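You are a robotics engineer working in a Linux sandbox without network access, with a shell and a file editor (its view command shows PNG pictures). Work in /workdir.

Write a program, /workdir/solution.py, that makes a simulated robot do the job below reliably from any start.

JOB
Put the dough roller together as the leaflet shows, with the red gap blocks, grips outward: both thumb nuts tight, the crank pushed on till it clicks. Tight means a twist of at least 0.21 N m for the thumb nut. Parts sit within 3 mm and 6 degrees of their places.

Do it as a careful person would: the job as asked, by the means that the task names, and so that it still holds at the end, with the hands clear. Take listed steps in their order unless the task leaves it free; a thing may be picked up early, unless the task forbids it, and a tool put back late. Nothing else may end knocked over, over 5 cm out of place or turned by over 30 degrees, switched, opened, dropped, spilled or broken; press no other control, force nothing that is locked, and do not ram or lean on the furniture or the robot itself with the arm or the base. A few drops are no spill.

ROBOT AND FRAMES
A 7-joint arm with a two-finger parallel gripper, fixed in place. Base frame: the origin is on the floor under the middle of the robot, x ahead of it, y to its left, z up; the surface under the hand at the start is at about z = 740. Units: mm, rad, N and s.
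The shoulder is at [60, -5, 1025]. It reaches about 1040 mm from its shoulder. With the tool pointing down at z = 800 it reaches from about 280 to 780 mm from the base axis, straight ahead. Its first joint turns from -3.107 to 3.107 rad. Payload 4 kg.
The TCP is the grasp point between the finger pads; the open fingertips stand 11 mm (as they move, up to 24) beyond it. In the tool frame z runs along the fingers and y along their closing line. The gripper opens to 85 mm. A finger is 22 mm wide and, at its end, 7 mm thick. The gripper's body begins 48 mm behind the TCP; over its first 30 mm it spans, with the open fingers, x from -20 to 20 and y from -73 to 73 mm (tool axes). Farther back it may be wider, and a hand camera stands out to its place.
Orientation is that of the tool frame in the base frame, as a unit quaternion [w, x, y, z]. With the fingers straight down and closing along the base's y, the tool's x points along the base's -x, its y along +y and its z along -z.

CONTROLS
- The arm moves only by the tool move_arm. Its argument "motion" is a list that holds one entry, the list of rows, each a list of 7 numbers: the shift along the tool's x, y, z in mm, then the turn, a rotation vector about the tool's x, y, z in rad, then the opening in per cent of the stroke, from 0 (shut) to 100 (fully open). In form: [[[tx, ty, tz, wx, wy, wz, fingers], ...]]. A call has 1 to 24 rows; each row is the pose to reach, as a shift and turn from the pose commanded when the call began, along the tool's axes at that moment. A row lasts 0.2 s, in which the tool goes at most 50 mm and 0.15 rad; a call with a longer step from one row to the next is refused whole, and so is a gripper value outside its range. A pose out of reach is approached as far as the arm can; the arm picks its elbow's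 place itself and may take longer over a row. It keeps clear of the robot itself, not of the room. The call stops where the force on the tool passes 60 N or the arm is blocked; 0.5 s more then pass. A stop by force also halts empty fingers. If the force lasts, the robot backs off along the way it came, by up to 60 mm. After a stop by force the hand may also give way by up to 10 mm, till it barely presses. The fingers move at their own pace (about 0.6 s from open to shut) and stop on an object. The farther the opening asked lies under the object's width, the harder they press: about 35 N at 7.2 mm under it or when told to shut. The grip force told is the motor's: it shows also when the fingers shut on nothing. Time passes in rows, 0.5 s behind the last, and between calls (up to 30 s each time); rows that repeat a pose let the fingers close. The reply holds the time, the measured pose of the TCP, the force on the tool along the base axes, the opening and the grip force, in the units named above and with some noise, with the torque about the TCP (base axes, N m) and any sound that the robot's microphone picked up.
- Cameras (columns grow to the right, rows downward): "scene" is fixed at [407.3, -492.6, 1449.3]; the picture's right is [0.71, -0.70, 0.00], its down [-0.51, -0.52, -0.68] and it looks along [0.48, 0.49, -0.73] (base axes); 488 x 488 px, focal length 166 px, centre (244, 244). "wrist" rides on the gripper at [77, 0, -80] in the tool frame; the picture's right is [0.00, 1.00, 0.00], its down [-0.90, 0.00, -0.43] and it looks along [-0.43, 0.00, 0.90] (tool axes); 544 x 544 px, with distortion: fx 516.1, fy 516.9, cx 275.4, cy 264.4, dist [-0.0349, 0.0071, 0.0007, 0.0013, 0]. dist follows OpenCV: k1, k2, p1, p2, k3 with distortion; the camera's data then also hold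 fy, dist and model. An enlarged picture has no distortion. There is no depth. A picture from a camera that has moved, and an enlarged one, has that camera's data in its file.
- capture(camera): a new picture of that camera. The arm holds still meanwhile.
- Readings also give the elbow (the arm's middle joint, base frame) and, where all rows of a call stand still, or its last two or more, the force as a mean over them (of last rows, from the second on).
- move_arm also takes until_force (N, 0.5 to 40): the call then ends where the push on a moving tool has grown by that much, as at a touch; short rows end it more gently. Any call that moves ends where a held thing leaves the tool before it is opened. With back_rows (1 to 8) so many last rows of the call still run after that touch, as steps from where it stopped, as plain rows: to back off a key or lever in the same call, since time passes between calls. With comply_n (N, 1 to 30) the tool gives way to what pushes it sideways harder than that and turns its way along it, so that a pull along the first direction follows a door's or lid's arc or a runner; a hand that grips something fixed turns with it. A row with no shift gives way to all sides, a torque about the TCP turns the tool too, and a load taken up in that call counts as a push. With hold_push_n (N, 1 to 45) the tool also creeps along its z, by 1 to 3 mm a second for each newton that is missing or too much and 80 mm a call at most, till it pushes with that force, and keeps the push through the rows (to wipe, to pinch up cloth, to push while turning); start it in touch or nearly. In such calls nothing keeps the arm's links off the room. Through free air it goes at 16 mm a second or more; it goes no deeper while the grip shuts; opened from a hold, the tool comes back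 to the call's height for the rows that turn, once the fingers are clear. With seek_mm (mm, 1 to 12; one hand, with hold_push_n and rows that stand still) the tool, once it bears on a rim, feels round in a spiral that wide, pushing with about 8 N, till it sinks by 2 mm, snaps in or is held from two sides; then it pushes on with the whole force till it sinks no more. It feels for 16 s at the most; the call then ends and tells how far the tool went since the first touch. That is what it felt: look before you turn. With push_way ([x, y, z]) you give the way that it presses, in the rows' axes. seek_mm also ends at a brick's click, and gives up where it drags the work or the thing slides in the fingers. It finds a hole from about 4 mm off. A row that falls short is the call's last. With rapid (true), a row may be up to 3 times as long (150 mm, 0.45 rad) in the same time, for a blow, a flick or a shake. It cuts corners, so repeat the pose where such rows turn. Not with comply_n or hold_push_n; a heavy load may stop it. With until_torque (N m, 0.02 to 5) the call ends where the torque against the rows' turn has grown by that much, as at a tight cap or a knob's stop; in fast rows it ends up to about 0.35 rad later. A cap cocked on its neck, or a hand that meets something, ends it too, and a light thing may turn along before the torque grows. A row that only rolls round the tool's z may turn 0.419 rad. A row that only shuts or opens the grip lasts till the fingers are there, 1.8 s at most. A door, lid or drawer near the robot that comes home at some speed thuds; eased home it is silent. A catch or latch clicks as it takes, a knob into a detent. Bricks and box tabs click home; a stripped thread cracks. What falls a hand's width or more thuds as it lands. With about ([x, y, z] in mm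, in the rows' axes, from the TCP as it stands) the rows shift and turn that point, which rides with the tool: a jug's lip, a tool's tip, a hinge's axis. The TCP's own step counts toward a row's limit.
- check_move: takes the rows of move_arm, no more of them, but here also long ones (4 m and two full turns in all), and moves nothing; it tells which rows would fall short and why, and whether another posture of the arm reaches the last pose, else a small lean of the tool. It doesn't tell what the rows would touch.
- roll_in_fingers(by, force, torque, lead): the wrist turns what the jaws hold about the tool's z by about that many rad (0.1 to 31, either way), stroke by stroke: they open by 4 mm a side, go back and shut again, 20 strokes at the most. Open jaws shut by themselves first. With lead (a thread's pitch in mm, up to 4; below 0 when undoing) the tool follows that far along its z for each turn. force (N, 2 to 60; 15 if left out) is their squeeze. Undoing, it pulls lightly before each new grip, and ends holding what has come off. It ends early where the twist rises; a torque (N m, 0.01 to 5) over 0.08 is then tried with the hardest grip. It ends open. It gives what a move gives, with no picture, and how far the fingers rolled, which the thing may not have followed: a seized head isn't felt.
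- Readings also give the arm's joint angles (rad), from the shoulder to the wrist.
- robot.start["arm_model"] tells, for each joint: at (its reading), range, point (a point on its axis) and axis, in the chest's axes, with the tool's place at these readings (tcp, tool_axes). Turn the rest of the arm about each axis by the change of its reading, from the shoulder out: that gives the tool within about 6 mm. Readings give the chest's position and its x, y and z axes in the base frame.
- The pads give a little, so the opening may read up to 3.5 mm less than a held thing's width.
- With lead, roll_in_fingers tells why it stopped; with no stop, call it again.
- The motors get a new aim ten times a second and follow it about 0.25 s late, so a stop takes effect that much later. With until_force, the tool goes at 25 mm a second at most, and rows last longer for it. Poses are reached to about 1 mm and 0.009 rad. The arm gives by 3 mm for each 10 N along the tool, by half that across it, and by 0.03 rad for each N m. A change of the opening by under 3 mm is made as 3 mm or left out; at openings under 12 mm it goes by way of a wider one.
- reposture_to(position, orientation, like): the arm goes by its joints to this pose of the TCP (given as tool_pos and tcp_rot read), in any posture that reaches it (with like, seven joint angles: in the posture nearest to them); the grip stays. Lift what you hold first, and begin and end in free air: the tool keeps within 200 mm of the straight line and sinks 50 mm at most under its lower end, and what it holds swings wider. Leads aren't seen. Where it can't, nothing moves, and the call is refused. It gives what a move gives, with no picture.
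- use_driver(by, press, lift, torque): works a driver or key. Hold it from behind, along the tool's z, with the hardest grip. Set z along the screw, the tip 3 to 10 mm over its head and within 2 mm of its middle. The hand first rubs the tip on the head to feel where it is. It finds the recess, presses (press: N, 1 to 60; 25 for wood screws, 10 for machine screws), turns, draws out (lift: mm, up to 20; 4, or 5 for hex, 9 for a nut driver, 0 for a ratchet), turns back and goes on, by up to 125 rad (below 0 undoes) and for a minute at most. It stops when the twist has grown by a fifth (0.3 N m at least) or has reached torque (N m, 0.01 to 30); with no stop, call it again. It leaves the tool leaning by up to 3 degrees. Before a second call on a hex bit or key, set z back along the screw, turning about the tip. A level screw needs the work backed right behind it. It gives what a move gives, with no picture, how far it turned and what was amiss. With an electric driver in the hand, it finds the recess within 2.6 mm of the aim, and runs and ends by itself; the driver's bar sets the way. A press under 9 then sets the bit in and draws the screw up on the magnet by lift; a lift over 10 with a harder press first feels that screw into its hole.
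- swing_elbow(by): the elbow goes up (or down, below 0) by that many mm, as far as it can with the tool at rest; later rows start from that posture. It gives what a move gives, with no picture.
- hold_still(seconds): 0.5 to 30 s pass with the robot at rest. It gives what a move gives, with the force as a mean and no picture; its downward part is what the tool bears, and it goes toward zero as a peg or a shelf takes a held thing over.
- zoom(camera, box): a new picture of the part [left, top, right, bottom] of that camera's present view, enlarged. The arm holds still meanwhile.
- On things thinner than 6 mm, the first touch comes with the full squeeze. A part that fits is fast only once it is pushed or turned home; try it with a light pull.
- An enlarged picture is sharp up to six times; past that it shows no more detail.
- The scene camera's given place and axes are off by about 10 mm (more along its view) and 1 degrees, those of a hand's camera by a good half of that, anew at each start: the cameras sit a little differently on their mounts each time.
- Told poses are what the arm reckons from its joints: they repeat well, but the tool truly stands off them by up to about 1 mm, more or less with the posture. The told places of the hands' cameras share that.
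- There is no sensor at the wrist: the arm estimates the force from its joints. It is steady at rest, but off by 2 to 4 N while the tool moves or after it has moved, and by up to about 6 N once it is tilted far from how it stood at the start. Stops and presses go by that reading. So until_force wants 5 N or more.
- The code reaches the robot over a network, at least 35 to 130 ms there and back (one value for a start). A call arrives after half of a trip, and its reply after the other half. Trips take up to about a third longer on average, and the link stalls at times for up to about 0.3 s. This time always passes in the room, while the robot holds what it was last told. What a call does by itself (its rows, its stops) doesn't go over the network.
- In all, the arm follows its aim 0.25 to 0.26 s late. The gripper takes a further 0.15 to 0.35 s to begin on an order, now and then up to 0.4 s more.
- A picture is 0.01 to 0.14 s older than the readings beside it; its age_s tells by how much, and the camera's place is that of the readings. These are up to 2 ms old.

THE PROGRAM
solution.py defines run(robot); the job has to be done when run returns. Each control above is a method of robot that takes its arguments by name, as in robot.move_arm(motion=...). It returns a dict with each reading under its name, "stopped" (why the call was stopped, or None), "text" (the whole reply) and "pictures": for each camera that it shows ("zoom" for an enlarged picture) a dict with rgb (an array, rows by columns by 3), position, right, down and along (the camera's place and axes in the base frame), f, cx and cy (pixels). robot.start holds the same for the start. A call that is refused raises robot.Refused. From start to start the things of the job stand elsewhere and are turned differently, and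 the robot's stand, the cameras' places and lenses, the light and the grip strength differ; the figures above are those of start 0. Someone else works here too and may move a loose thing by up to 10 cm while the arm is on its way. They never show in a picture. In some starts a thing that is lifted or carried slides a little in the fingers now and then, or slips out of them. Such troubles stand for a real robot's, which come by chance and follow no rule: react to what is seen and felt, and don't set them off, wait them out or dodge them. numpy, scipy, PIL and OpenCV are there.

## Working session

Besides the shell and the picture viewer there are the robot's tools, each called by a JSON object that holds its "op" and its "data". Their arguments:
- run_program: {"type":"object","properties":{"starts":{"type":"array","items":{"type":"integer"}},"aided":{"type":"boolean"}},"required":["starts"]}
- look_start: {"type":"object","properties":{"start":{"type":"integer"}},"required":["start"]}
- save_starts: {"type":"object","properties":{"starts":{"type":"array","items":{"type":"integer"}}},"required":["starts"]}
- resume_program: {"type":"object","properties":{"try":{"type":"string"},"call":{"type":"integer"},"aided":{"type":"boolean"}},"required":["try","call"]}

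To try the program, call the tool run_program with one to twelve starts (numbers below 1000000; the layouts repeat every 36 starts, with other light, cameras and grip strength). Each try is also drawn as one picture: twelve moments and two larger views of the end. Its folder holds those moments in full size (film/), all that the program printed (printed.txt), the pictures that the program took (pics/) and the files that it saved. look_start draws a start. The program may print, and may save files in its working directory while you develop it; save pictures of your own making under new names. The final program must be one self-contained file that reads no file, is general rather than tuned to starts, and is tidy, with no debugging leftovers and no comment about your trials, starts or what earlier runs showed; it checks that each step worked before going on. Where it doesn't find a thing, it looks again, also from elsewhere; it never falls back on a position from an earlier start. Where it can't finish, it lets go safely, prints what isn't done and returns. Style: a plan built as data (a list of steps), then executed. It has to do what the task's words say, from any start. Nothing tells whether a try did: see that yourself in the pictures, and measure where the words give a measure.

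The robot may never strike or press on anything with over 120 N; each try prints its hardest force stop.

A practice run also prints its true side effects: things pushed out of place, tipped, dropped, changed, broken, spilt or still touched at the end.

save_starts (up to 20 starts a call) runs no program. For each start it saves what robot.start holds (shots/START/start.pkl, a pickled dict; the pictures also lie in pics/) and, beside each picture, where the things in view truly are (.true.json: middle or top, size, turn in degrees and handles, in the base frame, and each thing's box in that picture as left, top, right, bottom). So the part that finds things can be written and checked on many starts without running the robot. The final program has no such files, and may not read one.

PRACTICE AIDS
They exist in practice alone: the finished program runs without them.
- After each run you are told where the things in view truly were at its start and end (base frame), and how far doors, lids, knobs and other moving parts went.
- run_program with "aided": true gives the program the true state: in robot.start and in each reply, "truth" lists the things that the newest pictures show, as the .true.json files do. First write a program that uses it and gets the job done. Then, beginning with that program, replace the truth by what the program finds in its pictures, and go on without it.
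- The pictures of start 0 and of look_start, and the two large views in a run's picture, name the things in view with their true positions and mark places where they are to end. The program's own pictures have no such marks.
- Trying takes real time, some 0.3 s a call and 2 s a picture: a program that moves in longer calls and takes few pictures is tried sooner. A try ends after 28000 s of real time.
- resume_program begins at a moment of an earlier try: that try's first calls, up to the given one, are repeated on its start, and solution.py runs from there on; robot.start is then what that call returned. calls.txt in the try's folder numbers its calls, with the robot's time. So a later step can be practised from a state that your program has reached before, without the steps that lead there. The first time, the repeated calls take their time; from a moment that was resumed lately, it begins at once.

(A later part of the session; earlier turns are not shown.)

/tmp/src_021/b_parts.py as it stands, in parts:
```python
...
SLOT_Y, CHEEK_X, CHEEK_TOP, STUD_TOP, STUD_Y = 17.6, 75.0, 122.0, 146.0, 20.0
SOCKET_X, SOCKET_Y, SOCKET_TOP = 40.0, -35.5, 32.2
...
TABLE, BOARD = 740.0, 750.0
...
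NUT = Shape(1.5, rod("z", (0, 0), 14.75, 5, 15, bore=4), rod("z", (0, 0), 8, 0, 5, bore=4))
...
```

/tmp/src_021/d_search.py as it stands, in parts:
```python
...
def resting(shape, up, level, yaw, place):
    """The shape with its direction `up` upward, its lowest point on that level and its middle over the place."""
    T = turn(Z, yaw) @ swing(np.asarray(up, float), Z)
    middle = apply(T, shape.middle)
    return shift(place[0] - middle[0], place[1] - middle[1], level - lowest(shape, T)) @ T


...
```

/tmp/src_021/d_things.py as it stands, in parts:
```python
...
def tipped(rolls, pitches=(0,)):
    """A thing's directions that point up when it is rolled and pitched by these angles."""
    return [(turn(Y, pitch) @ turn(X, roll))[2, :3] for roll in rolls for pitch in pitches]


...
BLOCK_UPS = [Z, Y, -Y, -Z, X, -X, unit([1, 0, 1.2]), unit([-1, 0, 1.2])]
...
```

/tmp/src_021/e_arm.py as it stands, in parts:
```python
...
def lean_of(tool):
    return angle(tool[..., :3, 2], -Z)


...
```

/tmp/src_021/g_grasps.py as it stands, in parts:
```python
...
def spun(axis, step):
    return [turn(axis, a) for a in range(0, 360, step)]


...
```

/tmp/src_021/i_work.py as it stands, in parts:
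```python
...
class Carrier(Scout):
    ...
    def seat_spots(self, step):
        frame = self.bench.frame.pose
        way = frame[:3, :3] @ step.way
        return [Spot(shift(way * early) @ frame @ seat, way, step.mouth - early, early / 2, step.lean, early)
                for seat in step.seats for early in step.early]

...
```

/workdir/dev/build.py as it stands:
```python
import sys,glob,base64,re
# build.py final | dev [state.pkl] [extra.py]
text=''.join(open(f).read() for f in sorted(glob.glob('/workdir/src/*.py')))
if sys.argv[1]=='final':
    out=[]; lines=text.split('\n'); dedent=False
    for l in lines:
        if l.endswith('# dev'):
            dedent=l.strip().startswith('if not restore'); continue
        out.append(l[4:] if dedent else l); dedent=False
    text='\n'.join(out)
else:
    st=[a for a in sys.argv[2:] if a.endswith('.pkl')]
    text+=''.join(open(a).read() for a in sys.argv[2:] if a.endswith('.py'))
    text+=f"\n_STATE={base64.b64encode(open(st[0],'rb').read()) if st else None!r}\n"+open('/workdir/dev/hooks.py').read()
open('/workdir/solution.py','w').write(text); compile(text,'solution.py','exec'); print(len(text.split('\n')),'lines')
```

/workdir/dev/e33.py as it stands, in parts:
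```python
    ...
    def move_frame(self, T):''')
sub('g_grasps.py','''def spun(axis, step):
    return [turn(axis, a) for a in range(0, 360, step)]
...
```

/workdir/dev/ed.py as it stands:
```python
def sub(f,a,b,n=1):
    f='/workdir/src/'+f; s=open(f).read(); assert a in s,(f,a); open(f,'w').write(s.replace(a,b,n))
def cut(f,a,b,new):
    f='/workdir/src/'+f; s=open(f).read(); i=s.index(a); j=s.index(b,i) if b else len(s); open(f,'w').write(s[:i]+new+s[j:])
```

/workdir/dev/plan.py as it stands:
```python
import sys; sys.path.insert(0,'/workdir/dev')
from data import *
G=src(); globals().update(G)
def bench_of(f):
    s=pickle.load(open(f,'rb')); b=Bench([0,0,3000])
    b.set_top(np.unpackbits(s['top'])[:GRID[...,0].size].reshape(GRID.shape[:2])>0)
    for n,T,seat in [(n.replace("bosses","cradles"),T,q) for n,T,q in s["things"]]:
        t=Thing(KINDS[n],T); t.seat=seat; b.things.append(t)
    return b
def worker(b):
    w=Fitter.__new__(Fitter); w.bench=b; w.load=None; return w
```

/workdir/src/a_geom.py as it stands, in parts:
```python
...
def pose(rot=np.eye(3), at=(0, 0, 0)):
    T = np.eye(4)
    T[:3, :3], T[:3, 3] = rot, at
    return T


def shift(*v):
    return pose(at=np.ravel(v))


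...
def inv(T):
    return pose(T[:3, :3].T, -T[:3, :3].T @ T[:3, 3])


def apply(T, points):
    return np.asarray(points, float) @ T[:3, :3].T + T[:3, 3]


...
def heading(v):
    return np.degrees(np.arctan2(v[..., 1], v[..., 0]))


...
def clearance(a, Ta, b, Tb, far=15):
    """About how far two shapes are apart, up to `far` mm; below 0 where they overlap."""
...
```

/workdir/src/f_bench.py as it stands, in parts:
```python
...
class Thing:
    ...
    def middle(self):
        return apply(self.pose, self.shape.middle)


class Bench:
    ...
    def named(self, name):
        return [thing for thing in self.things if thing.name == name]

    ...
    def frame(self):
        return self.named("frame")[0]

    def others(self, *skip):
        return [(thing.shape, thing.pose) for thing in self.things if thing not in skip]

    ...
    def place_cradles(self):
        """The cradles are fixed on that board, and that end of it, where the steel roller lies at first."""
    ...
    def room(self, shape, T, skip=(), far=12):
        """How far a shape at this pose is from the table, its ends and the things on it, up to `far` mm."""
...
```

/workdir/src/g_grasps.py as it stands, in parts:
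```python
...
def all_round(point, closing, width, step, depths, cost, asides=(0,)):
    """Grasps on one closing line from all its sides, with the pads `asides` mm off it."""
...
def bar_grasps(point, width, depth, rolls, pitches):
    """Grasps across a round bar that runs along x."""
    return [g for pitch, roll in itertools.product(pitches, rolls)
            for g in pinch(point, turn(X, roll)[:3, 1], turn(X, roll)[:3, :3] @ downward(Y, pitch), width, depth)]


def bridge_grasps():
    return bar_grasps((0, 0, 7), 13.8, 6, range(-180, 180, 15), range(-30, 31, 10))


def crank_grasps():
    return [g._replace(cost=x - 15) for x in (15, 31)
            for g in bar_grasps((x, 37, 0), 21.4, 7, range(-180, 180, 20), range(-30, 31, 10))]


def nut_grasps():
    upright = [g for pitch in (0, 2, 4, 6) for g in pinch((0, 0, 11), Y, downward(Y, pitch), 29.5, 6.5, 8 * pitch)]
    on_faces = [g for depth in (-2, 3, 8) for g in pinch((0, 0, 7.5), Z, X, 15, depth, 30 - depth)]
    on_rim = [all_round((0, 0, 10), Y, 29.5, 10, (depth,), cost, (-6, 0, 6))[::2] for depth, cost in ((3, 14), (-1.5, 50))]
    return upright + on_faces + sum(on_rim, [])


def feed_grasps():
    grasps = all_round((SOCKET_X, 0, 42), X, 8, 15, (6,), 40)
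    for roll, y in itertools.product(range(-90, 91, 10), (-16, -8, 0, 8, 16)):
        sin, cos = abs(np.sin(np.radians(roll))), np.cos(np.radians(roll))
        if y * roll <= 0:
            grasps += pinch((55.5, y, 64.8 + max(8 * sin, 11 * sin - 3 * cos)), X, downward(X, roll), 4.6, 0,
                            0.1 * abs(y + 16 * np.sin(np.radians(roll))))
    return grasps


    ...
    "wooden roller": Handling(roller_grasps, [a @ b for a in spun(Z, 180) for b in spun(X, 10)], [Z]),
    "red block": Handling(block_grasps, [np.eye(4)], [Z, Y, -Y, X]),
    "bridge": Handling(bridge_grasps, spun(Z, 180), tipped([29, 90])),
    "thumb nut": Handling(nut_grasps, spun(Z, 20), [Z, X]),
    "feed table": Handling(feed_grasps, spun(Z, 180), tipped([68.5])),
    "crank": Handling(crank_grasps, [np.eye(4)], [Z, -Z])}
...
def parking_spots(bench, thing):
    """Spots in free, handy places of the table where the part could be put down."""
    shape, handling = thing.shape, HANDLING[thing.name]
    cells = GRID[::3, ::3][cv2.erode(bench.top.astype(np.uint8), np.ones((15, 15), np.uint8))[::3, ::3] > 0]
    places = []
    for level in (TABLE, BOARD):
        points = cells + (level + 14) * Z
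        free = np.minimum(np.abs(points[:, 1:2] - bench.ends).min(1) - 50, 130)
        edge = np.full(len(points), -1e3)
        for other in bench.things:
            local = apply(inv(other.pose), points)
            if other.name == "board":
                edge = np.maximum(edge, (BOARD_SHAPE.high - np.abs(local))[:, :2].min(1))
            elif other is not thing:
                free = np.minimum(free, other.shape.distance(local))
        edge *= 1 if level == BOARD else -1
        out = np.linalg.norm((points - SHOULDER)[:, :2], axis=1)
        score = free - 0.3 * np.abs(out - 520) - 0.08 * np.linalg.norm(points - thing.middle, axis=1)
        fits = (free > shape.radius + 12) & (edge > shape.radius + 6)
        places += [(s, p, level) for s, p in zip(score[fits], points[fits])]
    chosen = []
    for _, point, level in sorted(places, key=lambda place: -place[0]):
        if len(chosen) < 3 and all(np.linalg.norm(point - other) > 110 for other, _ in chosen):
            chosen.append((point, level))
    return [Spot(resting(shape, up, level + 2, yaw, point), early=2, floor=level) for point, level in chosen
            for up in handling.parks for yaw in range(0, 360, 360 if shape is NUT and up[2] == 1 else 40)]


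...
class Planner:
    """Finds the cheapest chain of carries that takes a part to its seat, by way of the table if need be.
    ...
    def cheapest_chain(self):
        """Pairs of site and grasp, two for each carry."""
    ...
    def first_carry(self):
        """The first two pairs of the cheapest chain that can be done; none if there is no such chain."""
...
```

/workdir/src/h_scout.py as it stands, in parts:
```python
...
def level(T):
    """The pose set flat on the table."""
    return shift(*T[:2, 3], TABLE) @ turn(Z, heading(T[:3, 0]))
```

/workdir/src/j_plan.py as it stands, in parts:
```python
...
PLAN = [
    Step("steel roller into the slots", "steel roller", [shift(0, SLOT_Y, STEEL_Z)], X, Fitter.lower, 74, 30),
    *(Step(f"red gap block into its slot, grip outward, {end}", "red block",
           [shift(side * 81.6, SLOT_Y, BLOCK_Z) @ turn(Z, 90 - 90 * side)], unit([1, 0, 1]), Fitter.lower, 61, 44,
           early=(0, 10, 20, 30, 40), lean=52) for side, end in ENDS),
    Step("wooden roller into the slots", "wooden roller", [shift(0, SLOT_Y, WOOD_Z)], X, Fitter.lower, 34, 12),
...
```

```bash
cd /workdir/dev && cat > t28.py <<'EOF'
from plan import *
import time
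G['note']=lambda *a:None
rng=np.random.default_rng(int(sys.argv[2])); ks=[int(k) for k in sys.argv[1].split(',')]
runs=['020_start38','020_start43','019_start0','019_start1','019_start15','019_start32','019_start9','019_start4']
UPS={'red block':BLOCK_UPS[:6],'thumb nut':tipped([0,0,90,180,180]),'crank':[Z,-Z],'bridge':tipped([0,29,75,180]),'feed table':tipped([0,68.5,180]),'steel roller':[Z],'wooden roller':[Z]}
for k in ks:
  step=PLAN[k]; n=bad=0; lens=[]
  for run in runs:
    fs=sorted(glob.glob(f'/workdir/runs/{run}/state*.pkl'))
    if len(fs)<=k: continue
    b=bench_of(fs[k]); b.things=[t for t in b.things if t.name!='cradles']
    for t in b.named('board'): t.pose=level(t.pose)
    b0=bench_of(fs[0]); b0.things=[t for t in b0.things if t.name!='cradles']
    for t in b0.named('board'): t.pose=level(t.pose)
    b0.place_cradles(); b.things.append(b0.named('cradles')[0])
    th=min([t for t in b.named(step.part) if t.seat is None],key=lambda t:np.linalg.norm(t.middle-b.frame.middle)); home=th.middle; w=worker(b)
    for i in range(int(sys.argv[3])):
        for _ in range(200):
            s=rng.uniform(0,1); place=home*(1-s)+s*b.frame.middle+np.r_[rng.normal(0,35,2),0]
            up=UPS[step.part][rng.integers(len(UPS[step.part]))]; yaw=rng.uniform(0,360)
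            ok=False
            for lv in (TABLE,BOARD+0.3,TABLE+12.2):
                T=resting(th.shape,up,lv+0.2,yaw,place)
                if min(clearance(th.shape,T,o,U) for o,U in b.others(th))>0 and (lv==TABLE or b.room(th.shape,shift(0,0,-2)@T,[th])<0): ok=True; break
            if ok: break
        th.pose=T; t=time.time(); p=Planner(b,th,w.seat_spots(step)); c=p.first_carry(); n+=1
        if not c:
            bad+=1; near_=sorted((round(float(clearance(th.shape,T,o.shape,o.pose,40)),1),o.name) for o in b.things if o is not th)[:3]
            print('  FAIL',run,step.part,'up',np.round(up,1),'lv',lv,'at',th.middle.round(),'frame rel',apply(inv(b.frame.pose),th.middle).round(),near_,'pickable',int(np.isfinite(p.costs[0]).sum()),round(time.time()-t,1),flush=True)
        else: lens.append(len(p.cheapest_chain())//2)
  print(step.title,n,bad,np.bincount(lens),flush=True)
EOF
(timeout 560 python t28.py 1,2 1 10 > /tmp/mc1.txt &  timeout 560 python t28.py 5,6,8 2 8 > /tmp/mc2.txt; wait); cat /tmp/mc1.txt /tmp/mc2.txt
```

```text
  FAIL 019_start0 red block up [-1. -0. -0.] lv 740.0 at [546.  39. 756.] frame rel [121.  15.  15.] [(8.2, 'frame'), (23.5, 'steel roller'), (40.0, 'blue block')] pickable 167 0.4
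  FAIL 019_start1 red block up [0. 0. 1.] lv 752.2 at [651. -72. 766.] frame rel [-33.  -4.  26.] [(0.8, 'frame'), (3.9, 'steel roller'), (40.0, 'blue block')] pickable 3 2.0
  FAIL 019_start15 red block up [-0. -0. -1.] lv 740.0 at [693.  86. 754.] frame rel [107. -90.  14.] [(7.0, 'frame'), (10.9, 'board'), (40.0, 'blue block')] pickable 200 0.4
  FAIL 019_start15 red block up [0. 1. 0.] lv 752.2 at [715. -37. 762.] frame rel [19. -1. 22.] [(0.8, 'frame'), (10.4, 'steel roller'), (40.0, 'blue block')] pickable 27 1.9
  FAIL 019_start15 red block up [-1. -0. -0.] lv 752.2 at [670.  46. 768.] frame rel [103. -44.  29.] [(0.9, 'frame'), (29.2, 'steel roller'), (40.0, 'blue block')] pickable 190 0.5
  FAIL 019_start9 red block up [-1. -0. -0.] lv 740.0 at [679. -31. 756.] frame rel [117.  20.  16.] [(2.8, 'board'), (3.7, 'frame'), (21.4, 'steel roller')] pickable 227 0.7
  FAIL 019_start9 red block up [-0. -1. -0.] lv 752.2 at [687. 120. 762.] frame rel [-34.  28.  22.] [(0.8, 'frame'), (10.2, 'steel roller'), (40.0, 'blue block')] pickable 47 1.8
  FAIL 019_start9 red block up [-0. -0. -1.] lv 750.3 at [ 629. -107.  764.] frame rel [193. -31.  25.] [(0.5, 'board'), (8.2, 'crank'), (28.7, 'thumb nut')] pickable 296 0.5
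  FAIL 019_start9 red block up [-1. -0. -0.] lv 752.2 at [627.  69. 768.] frame rel [ 16. -32.  29.] [(0.8, 'frame'), (15.9, 'steel roller'), (40.0, 'blue block')] pickable 239 0.6
  FAIL 019_start4 red block up [0. 1. 0.] lv 752.2 at [551.  38. 762.] frame rel [-39.   3.  23.] [(1.0, 'frame'), (9.3, 'steel roller'), (40.0, 'blue block')] pickable 35 2.3
  FAIL 019_start4 red block up [0. 1. 0.] lv 752.2 at [502.  18. 762.] frame rel [  4. -28.  23.] [(1.0, 'frame'), (16.6, 'steel roller'), (40.0, 'blue block')] pickable 55 1.2
red gap block into its slot, grip outward, crank side 80 11 [ 0 18 44  7]
  FAIL 020_start38 red block up [-0. -1. -0.] lv 752.2 at [574. -38. 762.] frame rel [-7. 44. 22.] [(0.6, 'frame'), (10.5, 'steel roller'), (40.0, 'blue block')] pickable 35 2.5
  FAIL 020_start38 red block up [-0. -0. -1.] lv 752.2 at [556.  -8. 766.] frame rel [-42.  41.  26.] [(0.6, 'frame'), (4.8, 'steel roller'), (40.0, 'blue block')] pickable 310 0.9
  FAIL 020_start43 red block up [-1. -0. -0.] lv 752.2 at [539.   7. 768.] frame rel [ 64. -56.  28.] [(0.3, 'frame'), (38.2, 'steel roller'), (40.0, 'blue block')] pickable 188 0.5
  FAIL 019_start15 red block up [0. 0. 1.] lv 752.2 at [730. -81. 766.] frame rel [-19.  27.  26.] [(0.5, 'frame'), (2.7, 'steel roller'), (40.0, 'blue block')] pickable 0 3.2
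  FAIL 019_start15 red block up [-0. -0. -1.] lv 752.2 at [702. -40. 766.] frame rel [27.  9. 26.] [(0.6, 'frame'), (2.7, 'steel roller'), (26.5, 'red block')] pickable 256 0.6
  FAIL 019_start15 red block up [0. 0. 1.] lv 752.2 at [751. -26. 766.] frame rel [ -5. -30.  26.] [(0.6, 'frame'), (19.8, 'steel roller'), (40.0, 'blue block')] pickable 3 1.1
  FAIL 019_start15 red block up [1. 0. 0.] lv 752.2 at [752. -60. 768.] frame rel [-25.  -2.  28.] [(0.6, 'frame'), (3.3, 'steel roller'), (40.0, 'blue block')] pickable 2 4.2
  FAIL 019_start15 red block up [-0. -0. -1.] lv 752.2 at [733. -19. 766.] frame rel [ 14. -25.  26.] [(0.6, 'frame'), (18.8, 'steel roller'), (40.0, 'blue block')] pickable 198 0.6
  FAIL 019_start4 red block up [1. 0. 0.] lv 752.2 at [572.  14. 768.] frame rel [-29.  34.  28.] [(0.4, 'frame'), (1.5, 'steel roller'), (40.0, 'blue block')] pickable 4 3.2
  FAIL 019_start4 red block up [-0. -1. -0.] lv 752.2 at [532.  10. 762.] frame rel [-4.  2. 22.] [(0.5, 'frame'), (9.6, 'steel roller'), (40.0, 'blue block')] pickable 44 3.0
red gap block into its slot, grip outward, other side 70 10 [ 0 13 39  8]
  FAIL 020_start38 thumb nut up [0. 0. 1.] lv 752.2 at [557.   4. 760.] frame rel [-53.  47.  20.] [(1.0, 'frame'), (14.9, 'steel roller'), (38.3, 'red block')] pickable 1 4.7
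  FAIL 020_start38 thumb nut up [ 0.  0. -1.] lv 752.2 at [511. -70. 760.] frame rel [ -6. -26.  20.] [(1.1, 'frame'), (23.1, 'steel roller'), (40.0, 'blue block')] pickable 44 0.5
  FAIL 020_start38 thumb nut up [0. 1. 0.] lv 752.2 at [554. -43. 767.] frame rel [-11.  24.  28.] [(0.8, 'steel roller'), (1.1, 'frame'), (40.0, 'blue block')] pickable 1 3.4
  FAIL 019_start1 thumb nut up [0. 0. 1.] lv 752.2 at [652.  -3. 760.] frame rel [36. -1. 21.] [(1.4, 'frame'), (14.3, 'steel roller'), (37.2, 'red block')] pickable 1 4.5
  FAIL 019_start1 thumb nut up [ 0.  0. -1.] lv 752.2 at [630. -37. 760.] frame rel [ 1. 19. 20.] [(1.2, 'frame'), (14.3, 'steel roller'), (40.0, 'blue block')] pickable 44 1.6
  FAIL 019_start1 thumb nut up [ 0.  0. -1.] lv 752.2 at [642. -43. 760.] frame rel [-5.  6. 20.] [(1.2, 'frame'), (14.4, 'steel roller'), (40.0, 'blue block')] pickable 44 1.5
  FAIL 019_start15 thumb nut up [0. 0. 1.] lv 752.2 at [734. -49. 760.] frame rel [-4. -2. 20.] [(0.7, 'frame'), (15.3, 'steel roller'), (40.0, 'blue block')] pickable 1 4.5
  FAIL 019_start15 thumb nut up [0. 0. 1.] lv 752.2 at [729. -24. 760.] frame rel [ 15. -20.  20.] [(0.8, 'frame'), (20.4, 'steel roller'), (40.0, 'blue block')] pickable 1 1.0
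  FAIL 019_start15 thumb nut up [ 0.  0. -1.] lv 752.2 at [747.  11. 760.] frame rel [ 20. -59.  20.] [(0.9, 'frame'), (40.0, 'blue block'), (40.0, 'blue block')] pickable 44 0.5
  FAIL 019_start15 thumb nut up [0. 0. 1.] lv 752.2 at [748. -34. 760.] frame rel [ -7. -22.  20.] [(0.8, 'frame'), (20.6, 'steel roller'), (40.0, 'blue block')] pickable 1 1.0
  FAIL 019_start9 thumb nut up [ 0.  0. -1.] lv 752.2 at [707.  90. 760.] frame rel [-5. 47. 20.] [(0.4, 'frame'), (20.2, 'steel roller'), (40.0, 'blue block')] pickable 44 1.4
  FAIL 019_start4 thumb nut up [0. 0. 1.] lv 752.2 at [582.  25. 760.] frame rel [-44.  36.  21.] [(1.5, 'frame'), (13.5, 'steel roller'), (37.0, 'red block')] pickable 1 5.0
  FAIL 019_start4 thumb nut up [ 0.  0. -1.] lv 752.2 at [548.  45. 760.] frame rel [-43.  -4.  21.] [(1.5, 'frame'), (13.6, 'steel roller'), (37.1, 'red block')] pickable 44 1.6
thumb nut tight on its stud, crank side 56 13 [ 0 17 12 14]
  FAIL 019_start1 thumb nut up [ 0.  0. -1.] lv 752.2 at [686. -27. 760.] frame rel [ 15. -37.  21.] [(1.5, 'frame'), (25.9, 'steel roller'), (40.0, 'blue block')] pickable 44 0.4
  FAIL 019_start1 thumb nut up [0. 1. 0.] lv 752.2 at [631. -34. 767.] frame rel [ 4. 18. 28.] [(0.2, 'steel roller'), (1.4, 'frame'), (39.7, 'wooden roller')] pickable 5 3.1
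  FAIL 019_start15 thumb nut up [0. 0. 1.] lv 752.2 at [755. -70. 760.] frame rel [-33.   4.  19.] [(0.2, 'frame'), (16.0, 'steel roller'), (39.6, 'red block')] pickable 1 4.1
  FAIL 019_start32 thumb nut up [ 0.  0. -1.] lv 740.0 at [718. -20. 748.] frame rel [-114.  -12.    6.] [(4.2, 'frame'), (39.9, 'steel roller'), (40.0, 'blue block')] pickable 30 0.3
  FAIL 019_start9 thumb nut up [ 0.  0. -1.] lv 752.2 at [664.  65. 760.] frame rel [21.  5. 20.] [(0.5, 'frame'), (14.8, 'steel roller'), (40.0, 'blue block')] pickable 44 1.9
  FAIL 019_start4 thumb nut up [0. 0. 1.] lv 752.2 at [515. -39. 760.] frame rel [46. 12. 20.] [(1.0, 'frame'), (13.6, 'steel roller'), (37.5, 'red block')] pickable 1 4.8
thumb nut tight on its stud, other side 56 6 [ 0  6 13 31]
  FAIL 020_start38 crank up [-0. -0. -1.] lv 752.2 at [588.  32. 763.] frame rel [-64.  88.  23.] [(1.1, 'frame'), (2.4, 'board'), (23.3, 'steel roller')] pickable 0 0.2
  FAIL 020_start43 crank up [0. 0. 1.] lv 740.0 at [571.  73. 751.] frame rel [  35. -124.   11.] [(11.0, 'board'), (20.0, 'frame'), (40.0, 'blue block')] pickable 0 0.1
  FAIL 020_start43 crank up [0. 0. 1.] lv 752.2 at [602. -55. 763.] frame rel [-1.  3. 23.] [(0.1, 'frame'), (9.4, 'steel roller'), (15.7, 'feed table')] pickable 0 0.5
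  FAIL 019_start1 crank up [0. 0. 1.] lv 752.2 at [662. -43. 763.] frame rel [ -2. -14.  24.] [(1.6, 'frame'), (7.4, 'steel roller'), (13.7, 'feed table')] pickable 0 0.3
  FAIL 019_start15 crank up [0. 0. 1.] lv 740.0 at [634.  74. 751.] frame rel [148. -47.  11.] [(2.5, 'board'), (27.3, 'frame'), (40.0, 'blue block')] pickable 0 0.1
  FAIL 019_start15 crank up [0. 0. 1.] lv 752.2 at [715. -78. 763.] frame rel [-4. 33. 23.] [(0.5, 'frame'), (9.2, 'steel roller'), (30.4, 'feed table')] pickable 0 0.4
  FAIL 019_start32 crank up [0. 0. 1.] lv 750.3 at [638. 216. 762.] frame rel [-165. -256.   20.] [(0.5, 'board'), (9.3, 'blue block'), (40.0, 'blue block')] pickable 0 0.1
  FAIL 019_start32 crank up [0. 0. 1.] lv 740.0 at [618.  18. 751.] frame rel [-46. -96.   9.] [(6.8, 'frame'), (32.0, 'feed table'), (40.0, 'blue block')] pickable 0 0.1
  FAIL 019_start9 crank up [0. 0. 1.] lv 752.2 at [626.  63. 763.] frame rel [ 22. -33.  23.] [(0.4, 'frame'), (13.6, 'feed table'), (13.8, 'steel roller')] pickable 0 0.4
  FAIL 019_start9 crank up [0. 0. 1.] lv 752.2 at [673. 103. 763.] frame rel [-18.  13.  23.] [(0.5, 'frame'), (6.0, 'feed table'), (12.8, 'steel roller')] pickable 0 0.4
crank pushed on till it clicks 56 10 [ 0 43  3]
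```

```bash
cd /workdir && for d in runs/01[4-9]_* runs/020_*; do if [ -f $d/log.txt ]; then r=$(grep -n -B3 -A3 "left the tool\|slipped out\|come along" $d/log.txt | cut -c1-150); [ -n "$r" ] && echo "== $d" && echo "$r"; fi; done 2>&1 | head -120
```

```text
== runs/018_start3
31-  80   127s c47 before grasp 0.89 [-0.4 0.1 0.0 | 0.0 -0.3 -0.1]
32-  84   133s c47 gripped 14.00 35.30 [-2.0 -0.7 1.5]
33-  85   134s c47 lifted 14.00 [0.5 -0.4 -2.6]
34:  88   137s c47 TROUBLE stopped in row 9: the held thing left the tool <543.7 102.6 946.1 yaw-13 tilt170>
35-  97   146s c49 find again red block 0.70 <511.6 152.4 749.7 yaw-32 tilt88>
36- 103   152s c51 inspect red block 0.80 <511.6 151.9 751.6 yaw-32 tilt90>
37- 103   152s c52 TROUBLE no way was found to carry the red block <536.9 120.3 911.2 yaw-42 tilt180>
== runs/019_start1
218- 345   800s c93 plan feed table site 16 width 4.60 cost 0.10 3.77 2.01 lean 1.81 1.50 roll -103.59 -21.81 early 2 open 22.60 22.60 tries 3
219- 349   822s c93 before grasp 0.57 [0.1 0.5 0.3 | 0.3 -0.4 0.2]
220- 353   829s c93 gripped 4.80 34.80 [-2.1 0.9 1.5]
221: 354   830s c93 TROUBLE the feed table didn't come along <596.8 -436.3 840.7 yaw-143 tilt178>
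222- 363   840s c95 inspect feed table 0.63 <515.2 -427.0 752.2 yaw-54 tilt68>
223- 372   840s c108 plan feed table site 16 width 4.60 cost 0.10 3.78 2.01 lean 2.13 1.50 roll -103.76 -21.81 early 2 open 22.60 22.60 tries 3
224- 375   860s c109 before grasp 0.63 [0.1 0.4 0.2 | 0.1 -0.1 0.1]
== runs/019_start2
80- 228   346s c89 before grasp 0.79 [0.1 0.4 0.1 | -0.2 0.0 -0.0]
81- 232   353s c89 gripped 30.00 39.70 [-1.1 0.7 1.8]
82- 233   354s c89 lifted 25.30 [-2.4 -0.5 1.1]
83: 235   355s c89 TROUBLE stopped in row 1: the held thing left the tool <651.8 87.2 807.3 yaw-35 tilt180>
84- 244   365s c90 inspect thumb nut 0.80 <651.9 86.2 750.6 yaw57 tilt0>
85- 247   365s c95 plan thumb nut site 1 width 29.50 cost 0.00 3.20 2.33 lean 0.46 0.11 roll -50.93 50.97 early 0 open 47.50 47.50 tries 0
86- 250   375s c95 before grasp 0.81 [0.2 0.2 -0.0 | -0.1 0.1 0.0]
== runs/019_start9
106- 277   386s c90 before grasp 0.54 [0.2 -0.1 -0.1 | 0.0 0.1 -0.0]
107- 281   392s c90 gripped 28.80 35.10 [0.5 -0.4 3.2]
108- 282   395s c90 lifted 28.80 [-1.1 0.9 0.9]
109: 285   400s c90 TROUBLE stopped in row 18: the held thing left the tool <659.7 9.6 943.1 yaw10 tilt180>
110- 294   411s c90 frame 0.67 [-0.1 0.2 -0.1 | 0.0 0.0 0.0]
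111- 294   411s c90 at seat? thumb nut 0.07 -119.98 1.05
112- 300   416s c91 inspect thumb nut 0.12 <678.2 2.9 756.4 yaw12 tilt93>
--
117- 323   475s c136 before grasp 0.75 [0.2 0.0 0.1 | -0.0 0.0 0.0]
118- 327   482s c136 gripped 30.00 35.60 [-0.3 0.2 -0.3]
119- 328   483s c136 lifted 30.00 [0.3 -1.0 -0.2]
120: 332   490s c136 TROUBLE stopped in row 5: the held thing left the tool <421.2 363.0 806.6 yaw67 tilt160>
121- 341   501s c137 inspect thumb nut 0.41 <436.1 334.0 753.1 yaw-28 tilt91>
122- 344   501s c177 plan thumb nut site 12 width 29.50 cost 7.00 15.47 10.73 lean 41.87 50.00 roll -141.86 -58.59 early 2 open 47.50 47.50 tries 0
123- 347   534s c178 before grasp 0.23 [-0.0 -0.0 -0.1 | 0.0 -0.0 -0.0]
== runs/020_start36
31-  78   154s c89 before grasp 0.86 [-1.1 0.6 -0.1 | -0.0 -0.4 -0.7]
32-  82   161s c89 gripped 32.40 37.50 [-0.9 0.3 0.1] [-0.0 -0.0 -0.5 | 0.4 0.1 -0.1]
33-  83   163s c89 lifted 32.40 [-1.0 0.4 -1.3]
34:  86   165s c89 TROUBLE stopped in row 7: the held thing left the tool <641.5 42.0 829.4 yaw74 tilt172>
35-  95   175s c92 inspect red block 0.34 <626.7 37.6 763.5 yaw-35 tilt90>
36- 104   186s c94 find again red block 0.70 <641.1 11.9 755.8 yaw-26 tilt88>
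37- 110   193s c97 inspect red block 0.76 <641.3 13.0 757.0 yaw99 tilt90>
== runs/020_start38
84- 221   330s c113 before grasp 0.83 [0.0 -0.3 -0.0 | 0.1 0.0 -0.0]
85- 225   337s c113 gripped 29.60 42.40 [-0.2 0.4 0.7] [-0.7 -0.2 -0.6 | 0.2 0.1 -0.0]
86- 226   339s c113 lifted 29.60 [0.3 1.1 -0.6]
87: 229   341s c113 TROUBLE stopped in row 5: the held thing left the tool <621.9 10.6 851.4 yaw8 tilt180>
88- 238   351s c114 inspect thumb nut 0.80 <641.7 35.1 739.6 yaw51 tilt1>
89- 241   351s c120 plan thumb nut site 1 width 29.50 cost 0.00 5.40 3.14 lean 1.33 0.08 roll -71.52 50.83 early 0 open 47.50 47.50 tries 0
90- 244   360s c120 before grasp 0.77 [-0.4 0.1 0.1 | -0.1 -0.2 -0.0]
--
209- 351   847s c145 before grasp 0.70 [0.4 0.1 -0.0 | 0.0 0.1 -0.1]
210- 355   854s c145 gripped 22.00 43.20 [1.0 0.7 0.2] [0.5 0.3 -0.9 | -0.4 0.3 -0.2]
211- 356   855s c145 lifted 22.00 [0.8 0.6 -1.7]
212: 359   858s c145 TROUBLE stopped in row 7: the held thing left the tool <557.1 119.6 852.6 yaw60 tilt179>
213- 368   868s c146 inspect crank 0.04 <600.4 115.2 750.4 yaw180 tilt1>
214- 377   877s c148 find again crank 0.69 <455.8 122.9 760.2 yaw86 tilt178>
215- 383   884s c149 inspect crank 0.73 <456.1 122.7 760.8 yaw86 tilt179>
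```

```bash
cd /workdir && cat > dev/e35.py <<'EOF'
from ed import *
cut('g_grasps.py','def bridge_grasps():','def nut_grasps():',
'''def bridge_grasps():
    grasps = [g._replace(cost=x) for x in (0, 28)
              for g in bar_grasps((x, 0, 7), 13.8, 6, range(-180, 180, 15), range(-30, 31, 10))]
    return grasps + all_round((CHEEK_X, 0, 4), Y, 64, 15, (3,), 70)


def crank_grasps():
    grasps = [g._replace(cost=cost) for point, cost in (((15, 37, 0), 0), ((31, 37, 0), 16), ((-16, 0, 0), 90))
              for g in bar_grasps(point, 21.4, 7, range(-180, 180, 20), range(-30, 31, 10))]
    return grasps + all_round((19.3, 37, 0), X, 51.4, 15, (5,), 90) + all_round((-11, 0, 0), X, 22, 15, (5,), 90)


''')
sub('g_grasps.py','''    grasps = all_round((SOCKET_X, 0, 42), X, 8, 15, (6,), 40)
''','''    grasps = all_round((SOCKET_X, 0, 42), X, 8, 15, (6,), 40) + all_round((0, 0, 60.6), Y, 53.8, 15, (6,), 60)
''')
sub('g_grasps.py','[Z, Y, -Y, X]),','[Z, Y, -Y, X, -X, -Z]),')
sub('g_grasps.py','spun(Z, 20), [Z, X]),','spun(Z, 20), [Z, X, -Z]),')
sub('g_grasps.py','360 if shape is NUT and up[2] == 1 else 40','360 if shape is NUT and up[2] else 40')
EOF
cd dev && python e35.py && sed -i 's/for lv in (TABLE,BOARD+0.3,TABLE+12.2):/for lv in (TABLE,BOARD+0.3,TABLE+12.2)[:int(sys.argv[4])]:/' t28.py && (timeout 570 python t28.py 1,2,4,7 1 10 2 > /tmp/mc1.txt &  timeout 570 python t28.py 5,8,0,3 2 10 2 > /tmp/mc2.txt; wait); cat /tmp/mc1.txt /tmp/mc2.txt
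```

```text
red gap block into its slot, grip outward, crank side 80 0 [ 0 16 53 11]
red gap block into its slot, grip outward, other side 70 0 [ 0 17 41 12]
  FAIL 020_start38 bridge up [ 0.  0. -1.] lv 750.3 at [440. 134. 765.] frame rel [-221.   -0.   25.] [(0.5, 'board'), (33.2, 'leaflet'), (38.7, 'frame')] pickable 98 0.7
  FAIL 020_start43 bridge up [ 0.  0. -1.] lv 750.3 at [573. 139. 765.] frame rel [  35. -191.   25.] [(0.5, 'board'), (3.9, 'crank'), (17.0, 'leaflet')] pickable 94 0.3
  FAIL 020_start43 bridge up [ 0.  0. -1.] lv 740.0 at [592.  76. 755.] frame rel [  14. -128.   15.] [(3.4, 'board'), (13.1, 'thumb nut'), (16.6, 'frame')] pickable 10 0.1
  FAIL 019_start1 bridge up [ 0.  0. -1.] lv 750.3 at [497. 193. 765.] frame rel [222. 166.  26.] [(0.5, 'board'), (22.5, 'leaflet'), (40.0, 'blue block')] pickable 94 0.2
  FAIL 019_start15 bridge up [ 0.  0. -1.] lv 750.3 at [593. 194. 765.] frame rel [ 250. -122.   26.] [(0.5, 'board'), (10.6, 'leaflet'), (18.7, 'crank')] pickable 98 0.2
  FAIL 019_start32 bridge up [ 0.  0. -1.] lv 750.3 at [523. 169. 765.] frame rel [ -42. -275.   23.] [(0.5, 'board'), (33.9, 'crank'), (40.0, 'blue block')] pickable 98 0.3
  FAIL 019_start32 bridge up [ 0.  0. -1.] lv 750.3 at [524. 274. 765.] frame rel [ -97. -365.   23.] [(0.5, 'board'), (23.8, 'crank'), (35.7, 'blue block')] pickable 95 0.2
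  FAIL 019_start4 bridge up [ 0.  0. -1.] lv 740.0 at [509. 160. 755.] frame rel [-120.  -98.   15.] [(6.1, 'board'), (18.3, 'leaflet'), (23.5, 'frame')] pickable 10 0.1
bridge onto the studs 70 8 [ 0 49 12  1]
  FAIL 020_start38 feed table up [ 0.  0. -1.] lv 750.3 at [ 539. -244.  789.] frame rel [162. -78.  50.] [(0.5, 'board'), (18.8, 'frame'), (40.0, 'blue block')] pickable 18 0.0
  FAIL 020_start38 feed table up [ 0.  0. -1.] lv 750.3 at [ 487. -256.  789.] frame rel [ 150. -129.   50.] [(0.5, 'board'), (13.2, 'cradles'), (18.1, 'frame')] pickable 12 0.0
  FAIL 020_start43 feed table up [ 0.  0. -1.] lv 750.3 at [ 542. -229.  789.] frame rel [ 53. 179.  48.] [(0.2, 'cradles'), (0.5, 'board'), (21.1, 'leaflet')] pickable 18 0.0
  FAIL 019_start1 feed table up [ 0.  0. -1.] lv 750.3 at [ 585. -269.  789.] frame rel [-233.   49.   50.] [(0.5, 'board'), (3.4, 'cradles'), (40.0, 'blue block')] pickable 14 0.0
  FAIL 019_start1 feed table up [ 0.  0. -1.] lv 750.3 at [ 575. -301.  789.] frame rel [-266.   57.   50.] [(0.5, 'board'), (3.4, 'cradles'), (40.0, 'blue block')] pickable 18 0.0
  FAIL 019_start15 feed table up [ 0.  0. -1.] lv 750.3 at [ 556. -193.  789.] frame rel [ 65. 217.  49.] [(0.5, 'board'), (16.6, 'cradles'), (27.6, 'leaflet')] pickable 14 0.0
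  FAIL 019_start15 feed table up [ 0.  0. -1.] lv 750.3 at [ 702. -172.  789.] frame rel [-45. 119.  49.] [(0.5, 'board'), (16.3, 'frame'), (40.0, 'blue block')] pickable 18 0.0
  FAIL 019_start32 feed table up [ 0.  0. -1.] lv 750.3 at [ 468. -349.  789.] frame rel [269. 143.  47.] [(0.5, 'board'), (9.4, 'cradles'), (32.2, 'leaflet')] pickable 15 0.0
  FAIL 019_start32 feed table up [ 0.  0. -1.] lv 750.3 at [ 501. -222.  789.] frame rel [176.  51.  47.] [(0.5, 'board'), (10.2, 'cradles'), (14.6, 'leaflet')] pickable 14 0.1
  FAIL 019_start9 feed table up [ 0.  0. -1.] lv 750.3 at [715. 261. 789.] frame rel [-176.   56.   49.] [(0.5, 'board'), (20.7, 'leaflet'), (29.7, 'frame')] pickable 18 0.0
feed table into its sockets 70 10 [ 0 52  8]
thumb nut tight on its stud, crank side 70 0 [ 0 21 13 36]
  FAIL 019_start1 crank up [0. 0. 1.] lv 750.3 at [698.  -5. 762.] frame rel [ 37. -47.  23.] [(0.0, 'frame'), (8.6, 'feed table'), (28.6, 'steel roller')] pickable 0 0.2
crank pushed on till it clicks 70 1 [ 0 63  6]
  FAIL 019_start1 steel roller up [0. 0. 1.] lv 750.3 at [ 614. -138.  768.] frame rel [-101.   28.   29.] [(0.0, 'frame'), (17.1, 'board'), (40.0, 'blue block')] pickable 0 2.2
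steel roller into the slots 80 1 [ 0 78  1]
wooden roller into the slots 70 0 [ 0 70]
```

```bash
cd /workdir/dev && python - <<'EOF'
from ed import *
sub('g_grasps.py','tipped([29, 90])','tipped([29, 90, 180])')
sub('g_grasps.py','tipped([68.5])','tipped([68.5, 90, 180])')
EOF
(timeout 570 python t28.py 4 1 10 2 > /tmp/mc1.txt &  timeout 570 python t28.py 7 2 10 2 > /tmp/mc2.txt; wait); cat /tmp/mc1.txt /tmp/mc2.txt; cd .. && python dev/build.py dev && python -m pyflakes solution.py 2>&1 | head
```

```text
  FAIL 020_start38 bridge up [ 0.  0. -1.] lv 750.3 at [442. 155. 765.] frame rel [-239.   11.   25.] [(0.5, 'board'), (6.1, 'leaflet'), (35.8, 'crank')] pickable 98 0.3
  FAIL 019_start32 bridge up [ 0.  0. -1.] lv 750.3 at [501. 270. 765.] frame rel [ -75. -373.   23.] [(0.5, 'board'), (31.8, 'crank'), (34.1, 'leaflet')] pickable 98 0.3
  FAIL 019_start9 bridge up [ 0.  0. -1.] lv 750.3 at [683. -98. 765.] frame rel [183.  24.  25.] [(0.5, 'board'), (4.9, 'frame'), (17.9, 'crank')] pickable 98 0.3
  FAIL 019_start9 bridge up [ 0.  0. -1.] lv 750.3 at [ 696. -111.  765.] frame rel [196.  36.  25.] [(0.5, 'board'), (17.1, 'frame'), (26.2, 'crank')] pickable 98 0.2
  FAIL 019_start4 bridge up [ 0.  0. -1.] lv 750.3 at [491. 262. 765.] frame rel [-197. -167.   26.] [(0.5, 'board'), (30.1, 'crank'), (36.5, 'frame')] pickable 98 0.3
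  FAIL 019_start4 bridge up [ 0.  0. -1.] lv 750.3 at [483. 247. 765.] frame rel [-180. -165.   26.] [(0.5, 'board'), (0.5, 'leaflet'), (40.0, 'blue block')] pickable 98 0.3
bridge onto the studs 70 6 [ 0 46 16  2]
  FAIL 019_start9 feed table up [ 0.  0. -1.] lv 740.0 at [755. 160. 779.] frame rel [-74.  96.  39.] [(1.9, 'frame'), (19.2, 'leaflet'), (35.1, 'steel roller')] pickable 0 0.1
feed table into its sockets 70 1 [ 0 48 12  8  1]
2042 lines
python3.13: No module named pyflakes
```

```bash
cd /workdir/dev && cat > t29.py <<'EOF'
from plan import *
G['note']=lambda *a:None
fs=sorted(glob.glob('/workdir/runs/019_start9/state*.pkl')); b=bench_of(fs[4]); b.things=[t for t in b.things if t.name!='cradles']
th=b.named('bridge')[0]; w=worker(b); print([round(heading(t.pose[:3,0])) for t in b.named('board')], b.ends)
for yaw in range(0,180,30):
    th.pose=resting(th.shape,-Z,750.5,yaw,(600,-200)); p=Planner(b,th,w.seat_spots(PLAN[4])); c=p.first_carry()
    print(yaw,len(p.sites),[(s,p.grasps[g].width,round(lean_of(p.holds[s,g].tool))) for s,g in p.cheapest_chain()],len(p.holds),{tuple(s[0].part[:3,3].round(-1)[:2]) for s in p.sites[2:]}.__len__())
EOF
python t29.py
```

```text
[88, 91] (np.int64(-482), np.int64(638))
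0 83 [] 57 3
30 83 [] 60 3
60 83 [] 60 3
90 83 [] 60 3
120 83 [] 60 3
150 83 [] 56 3
```

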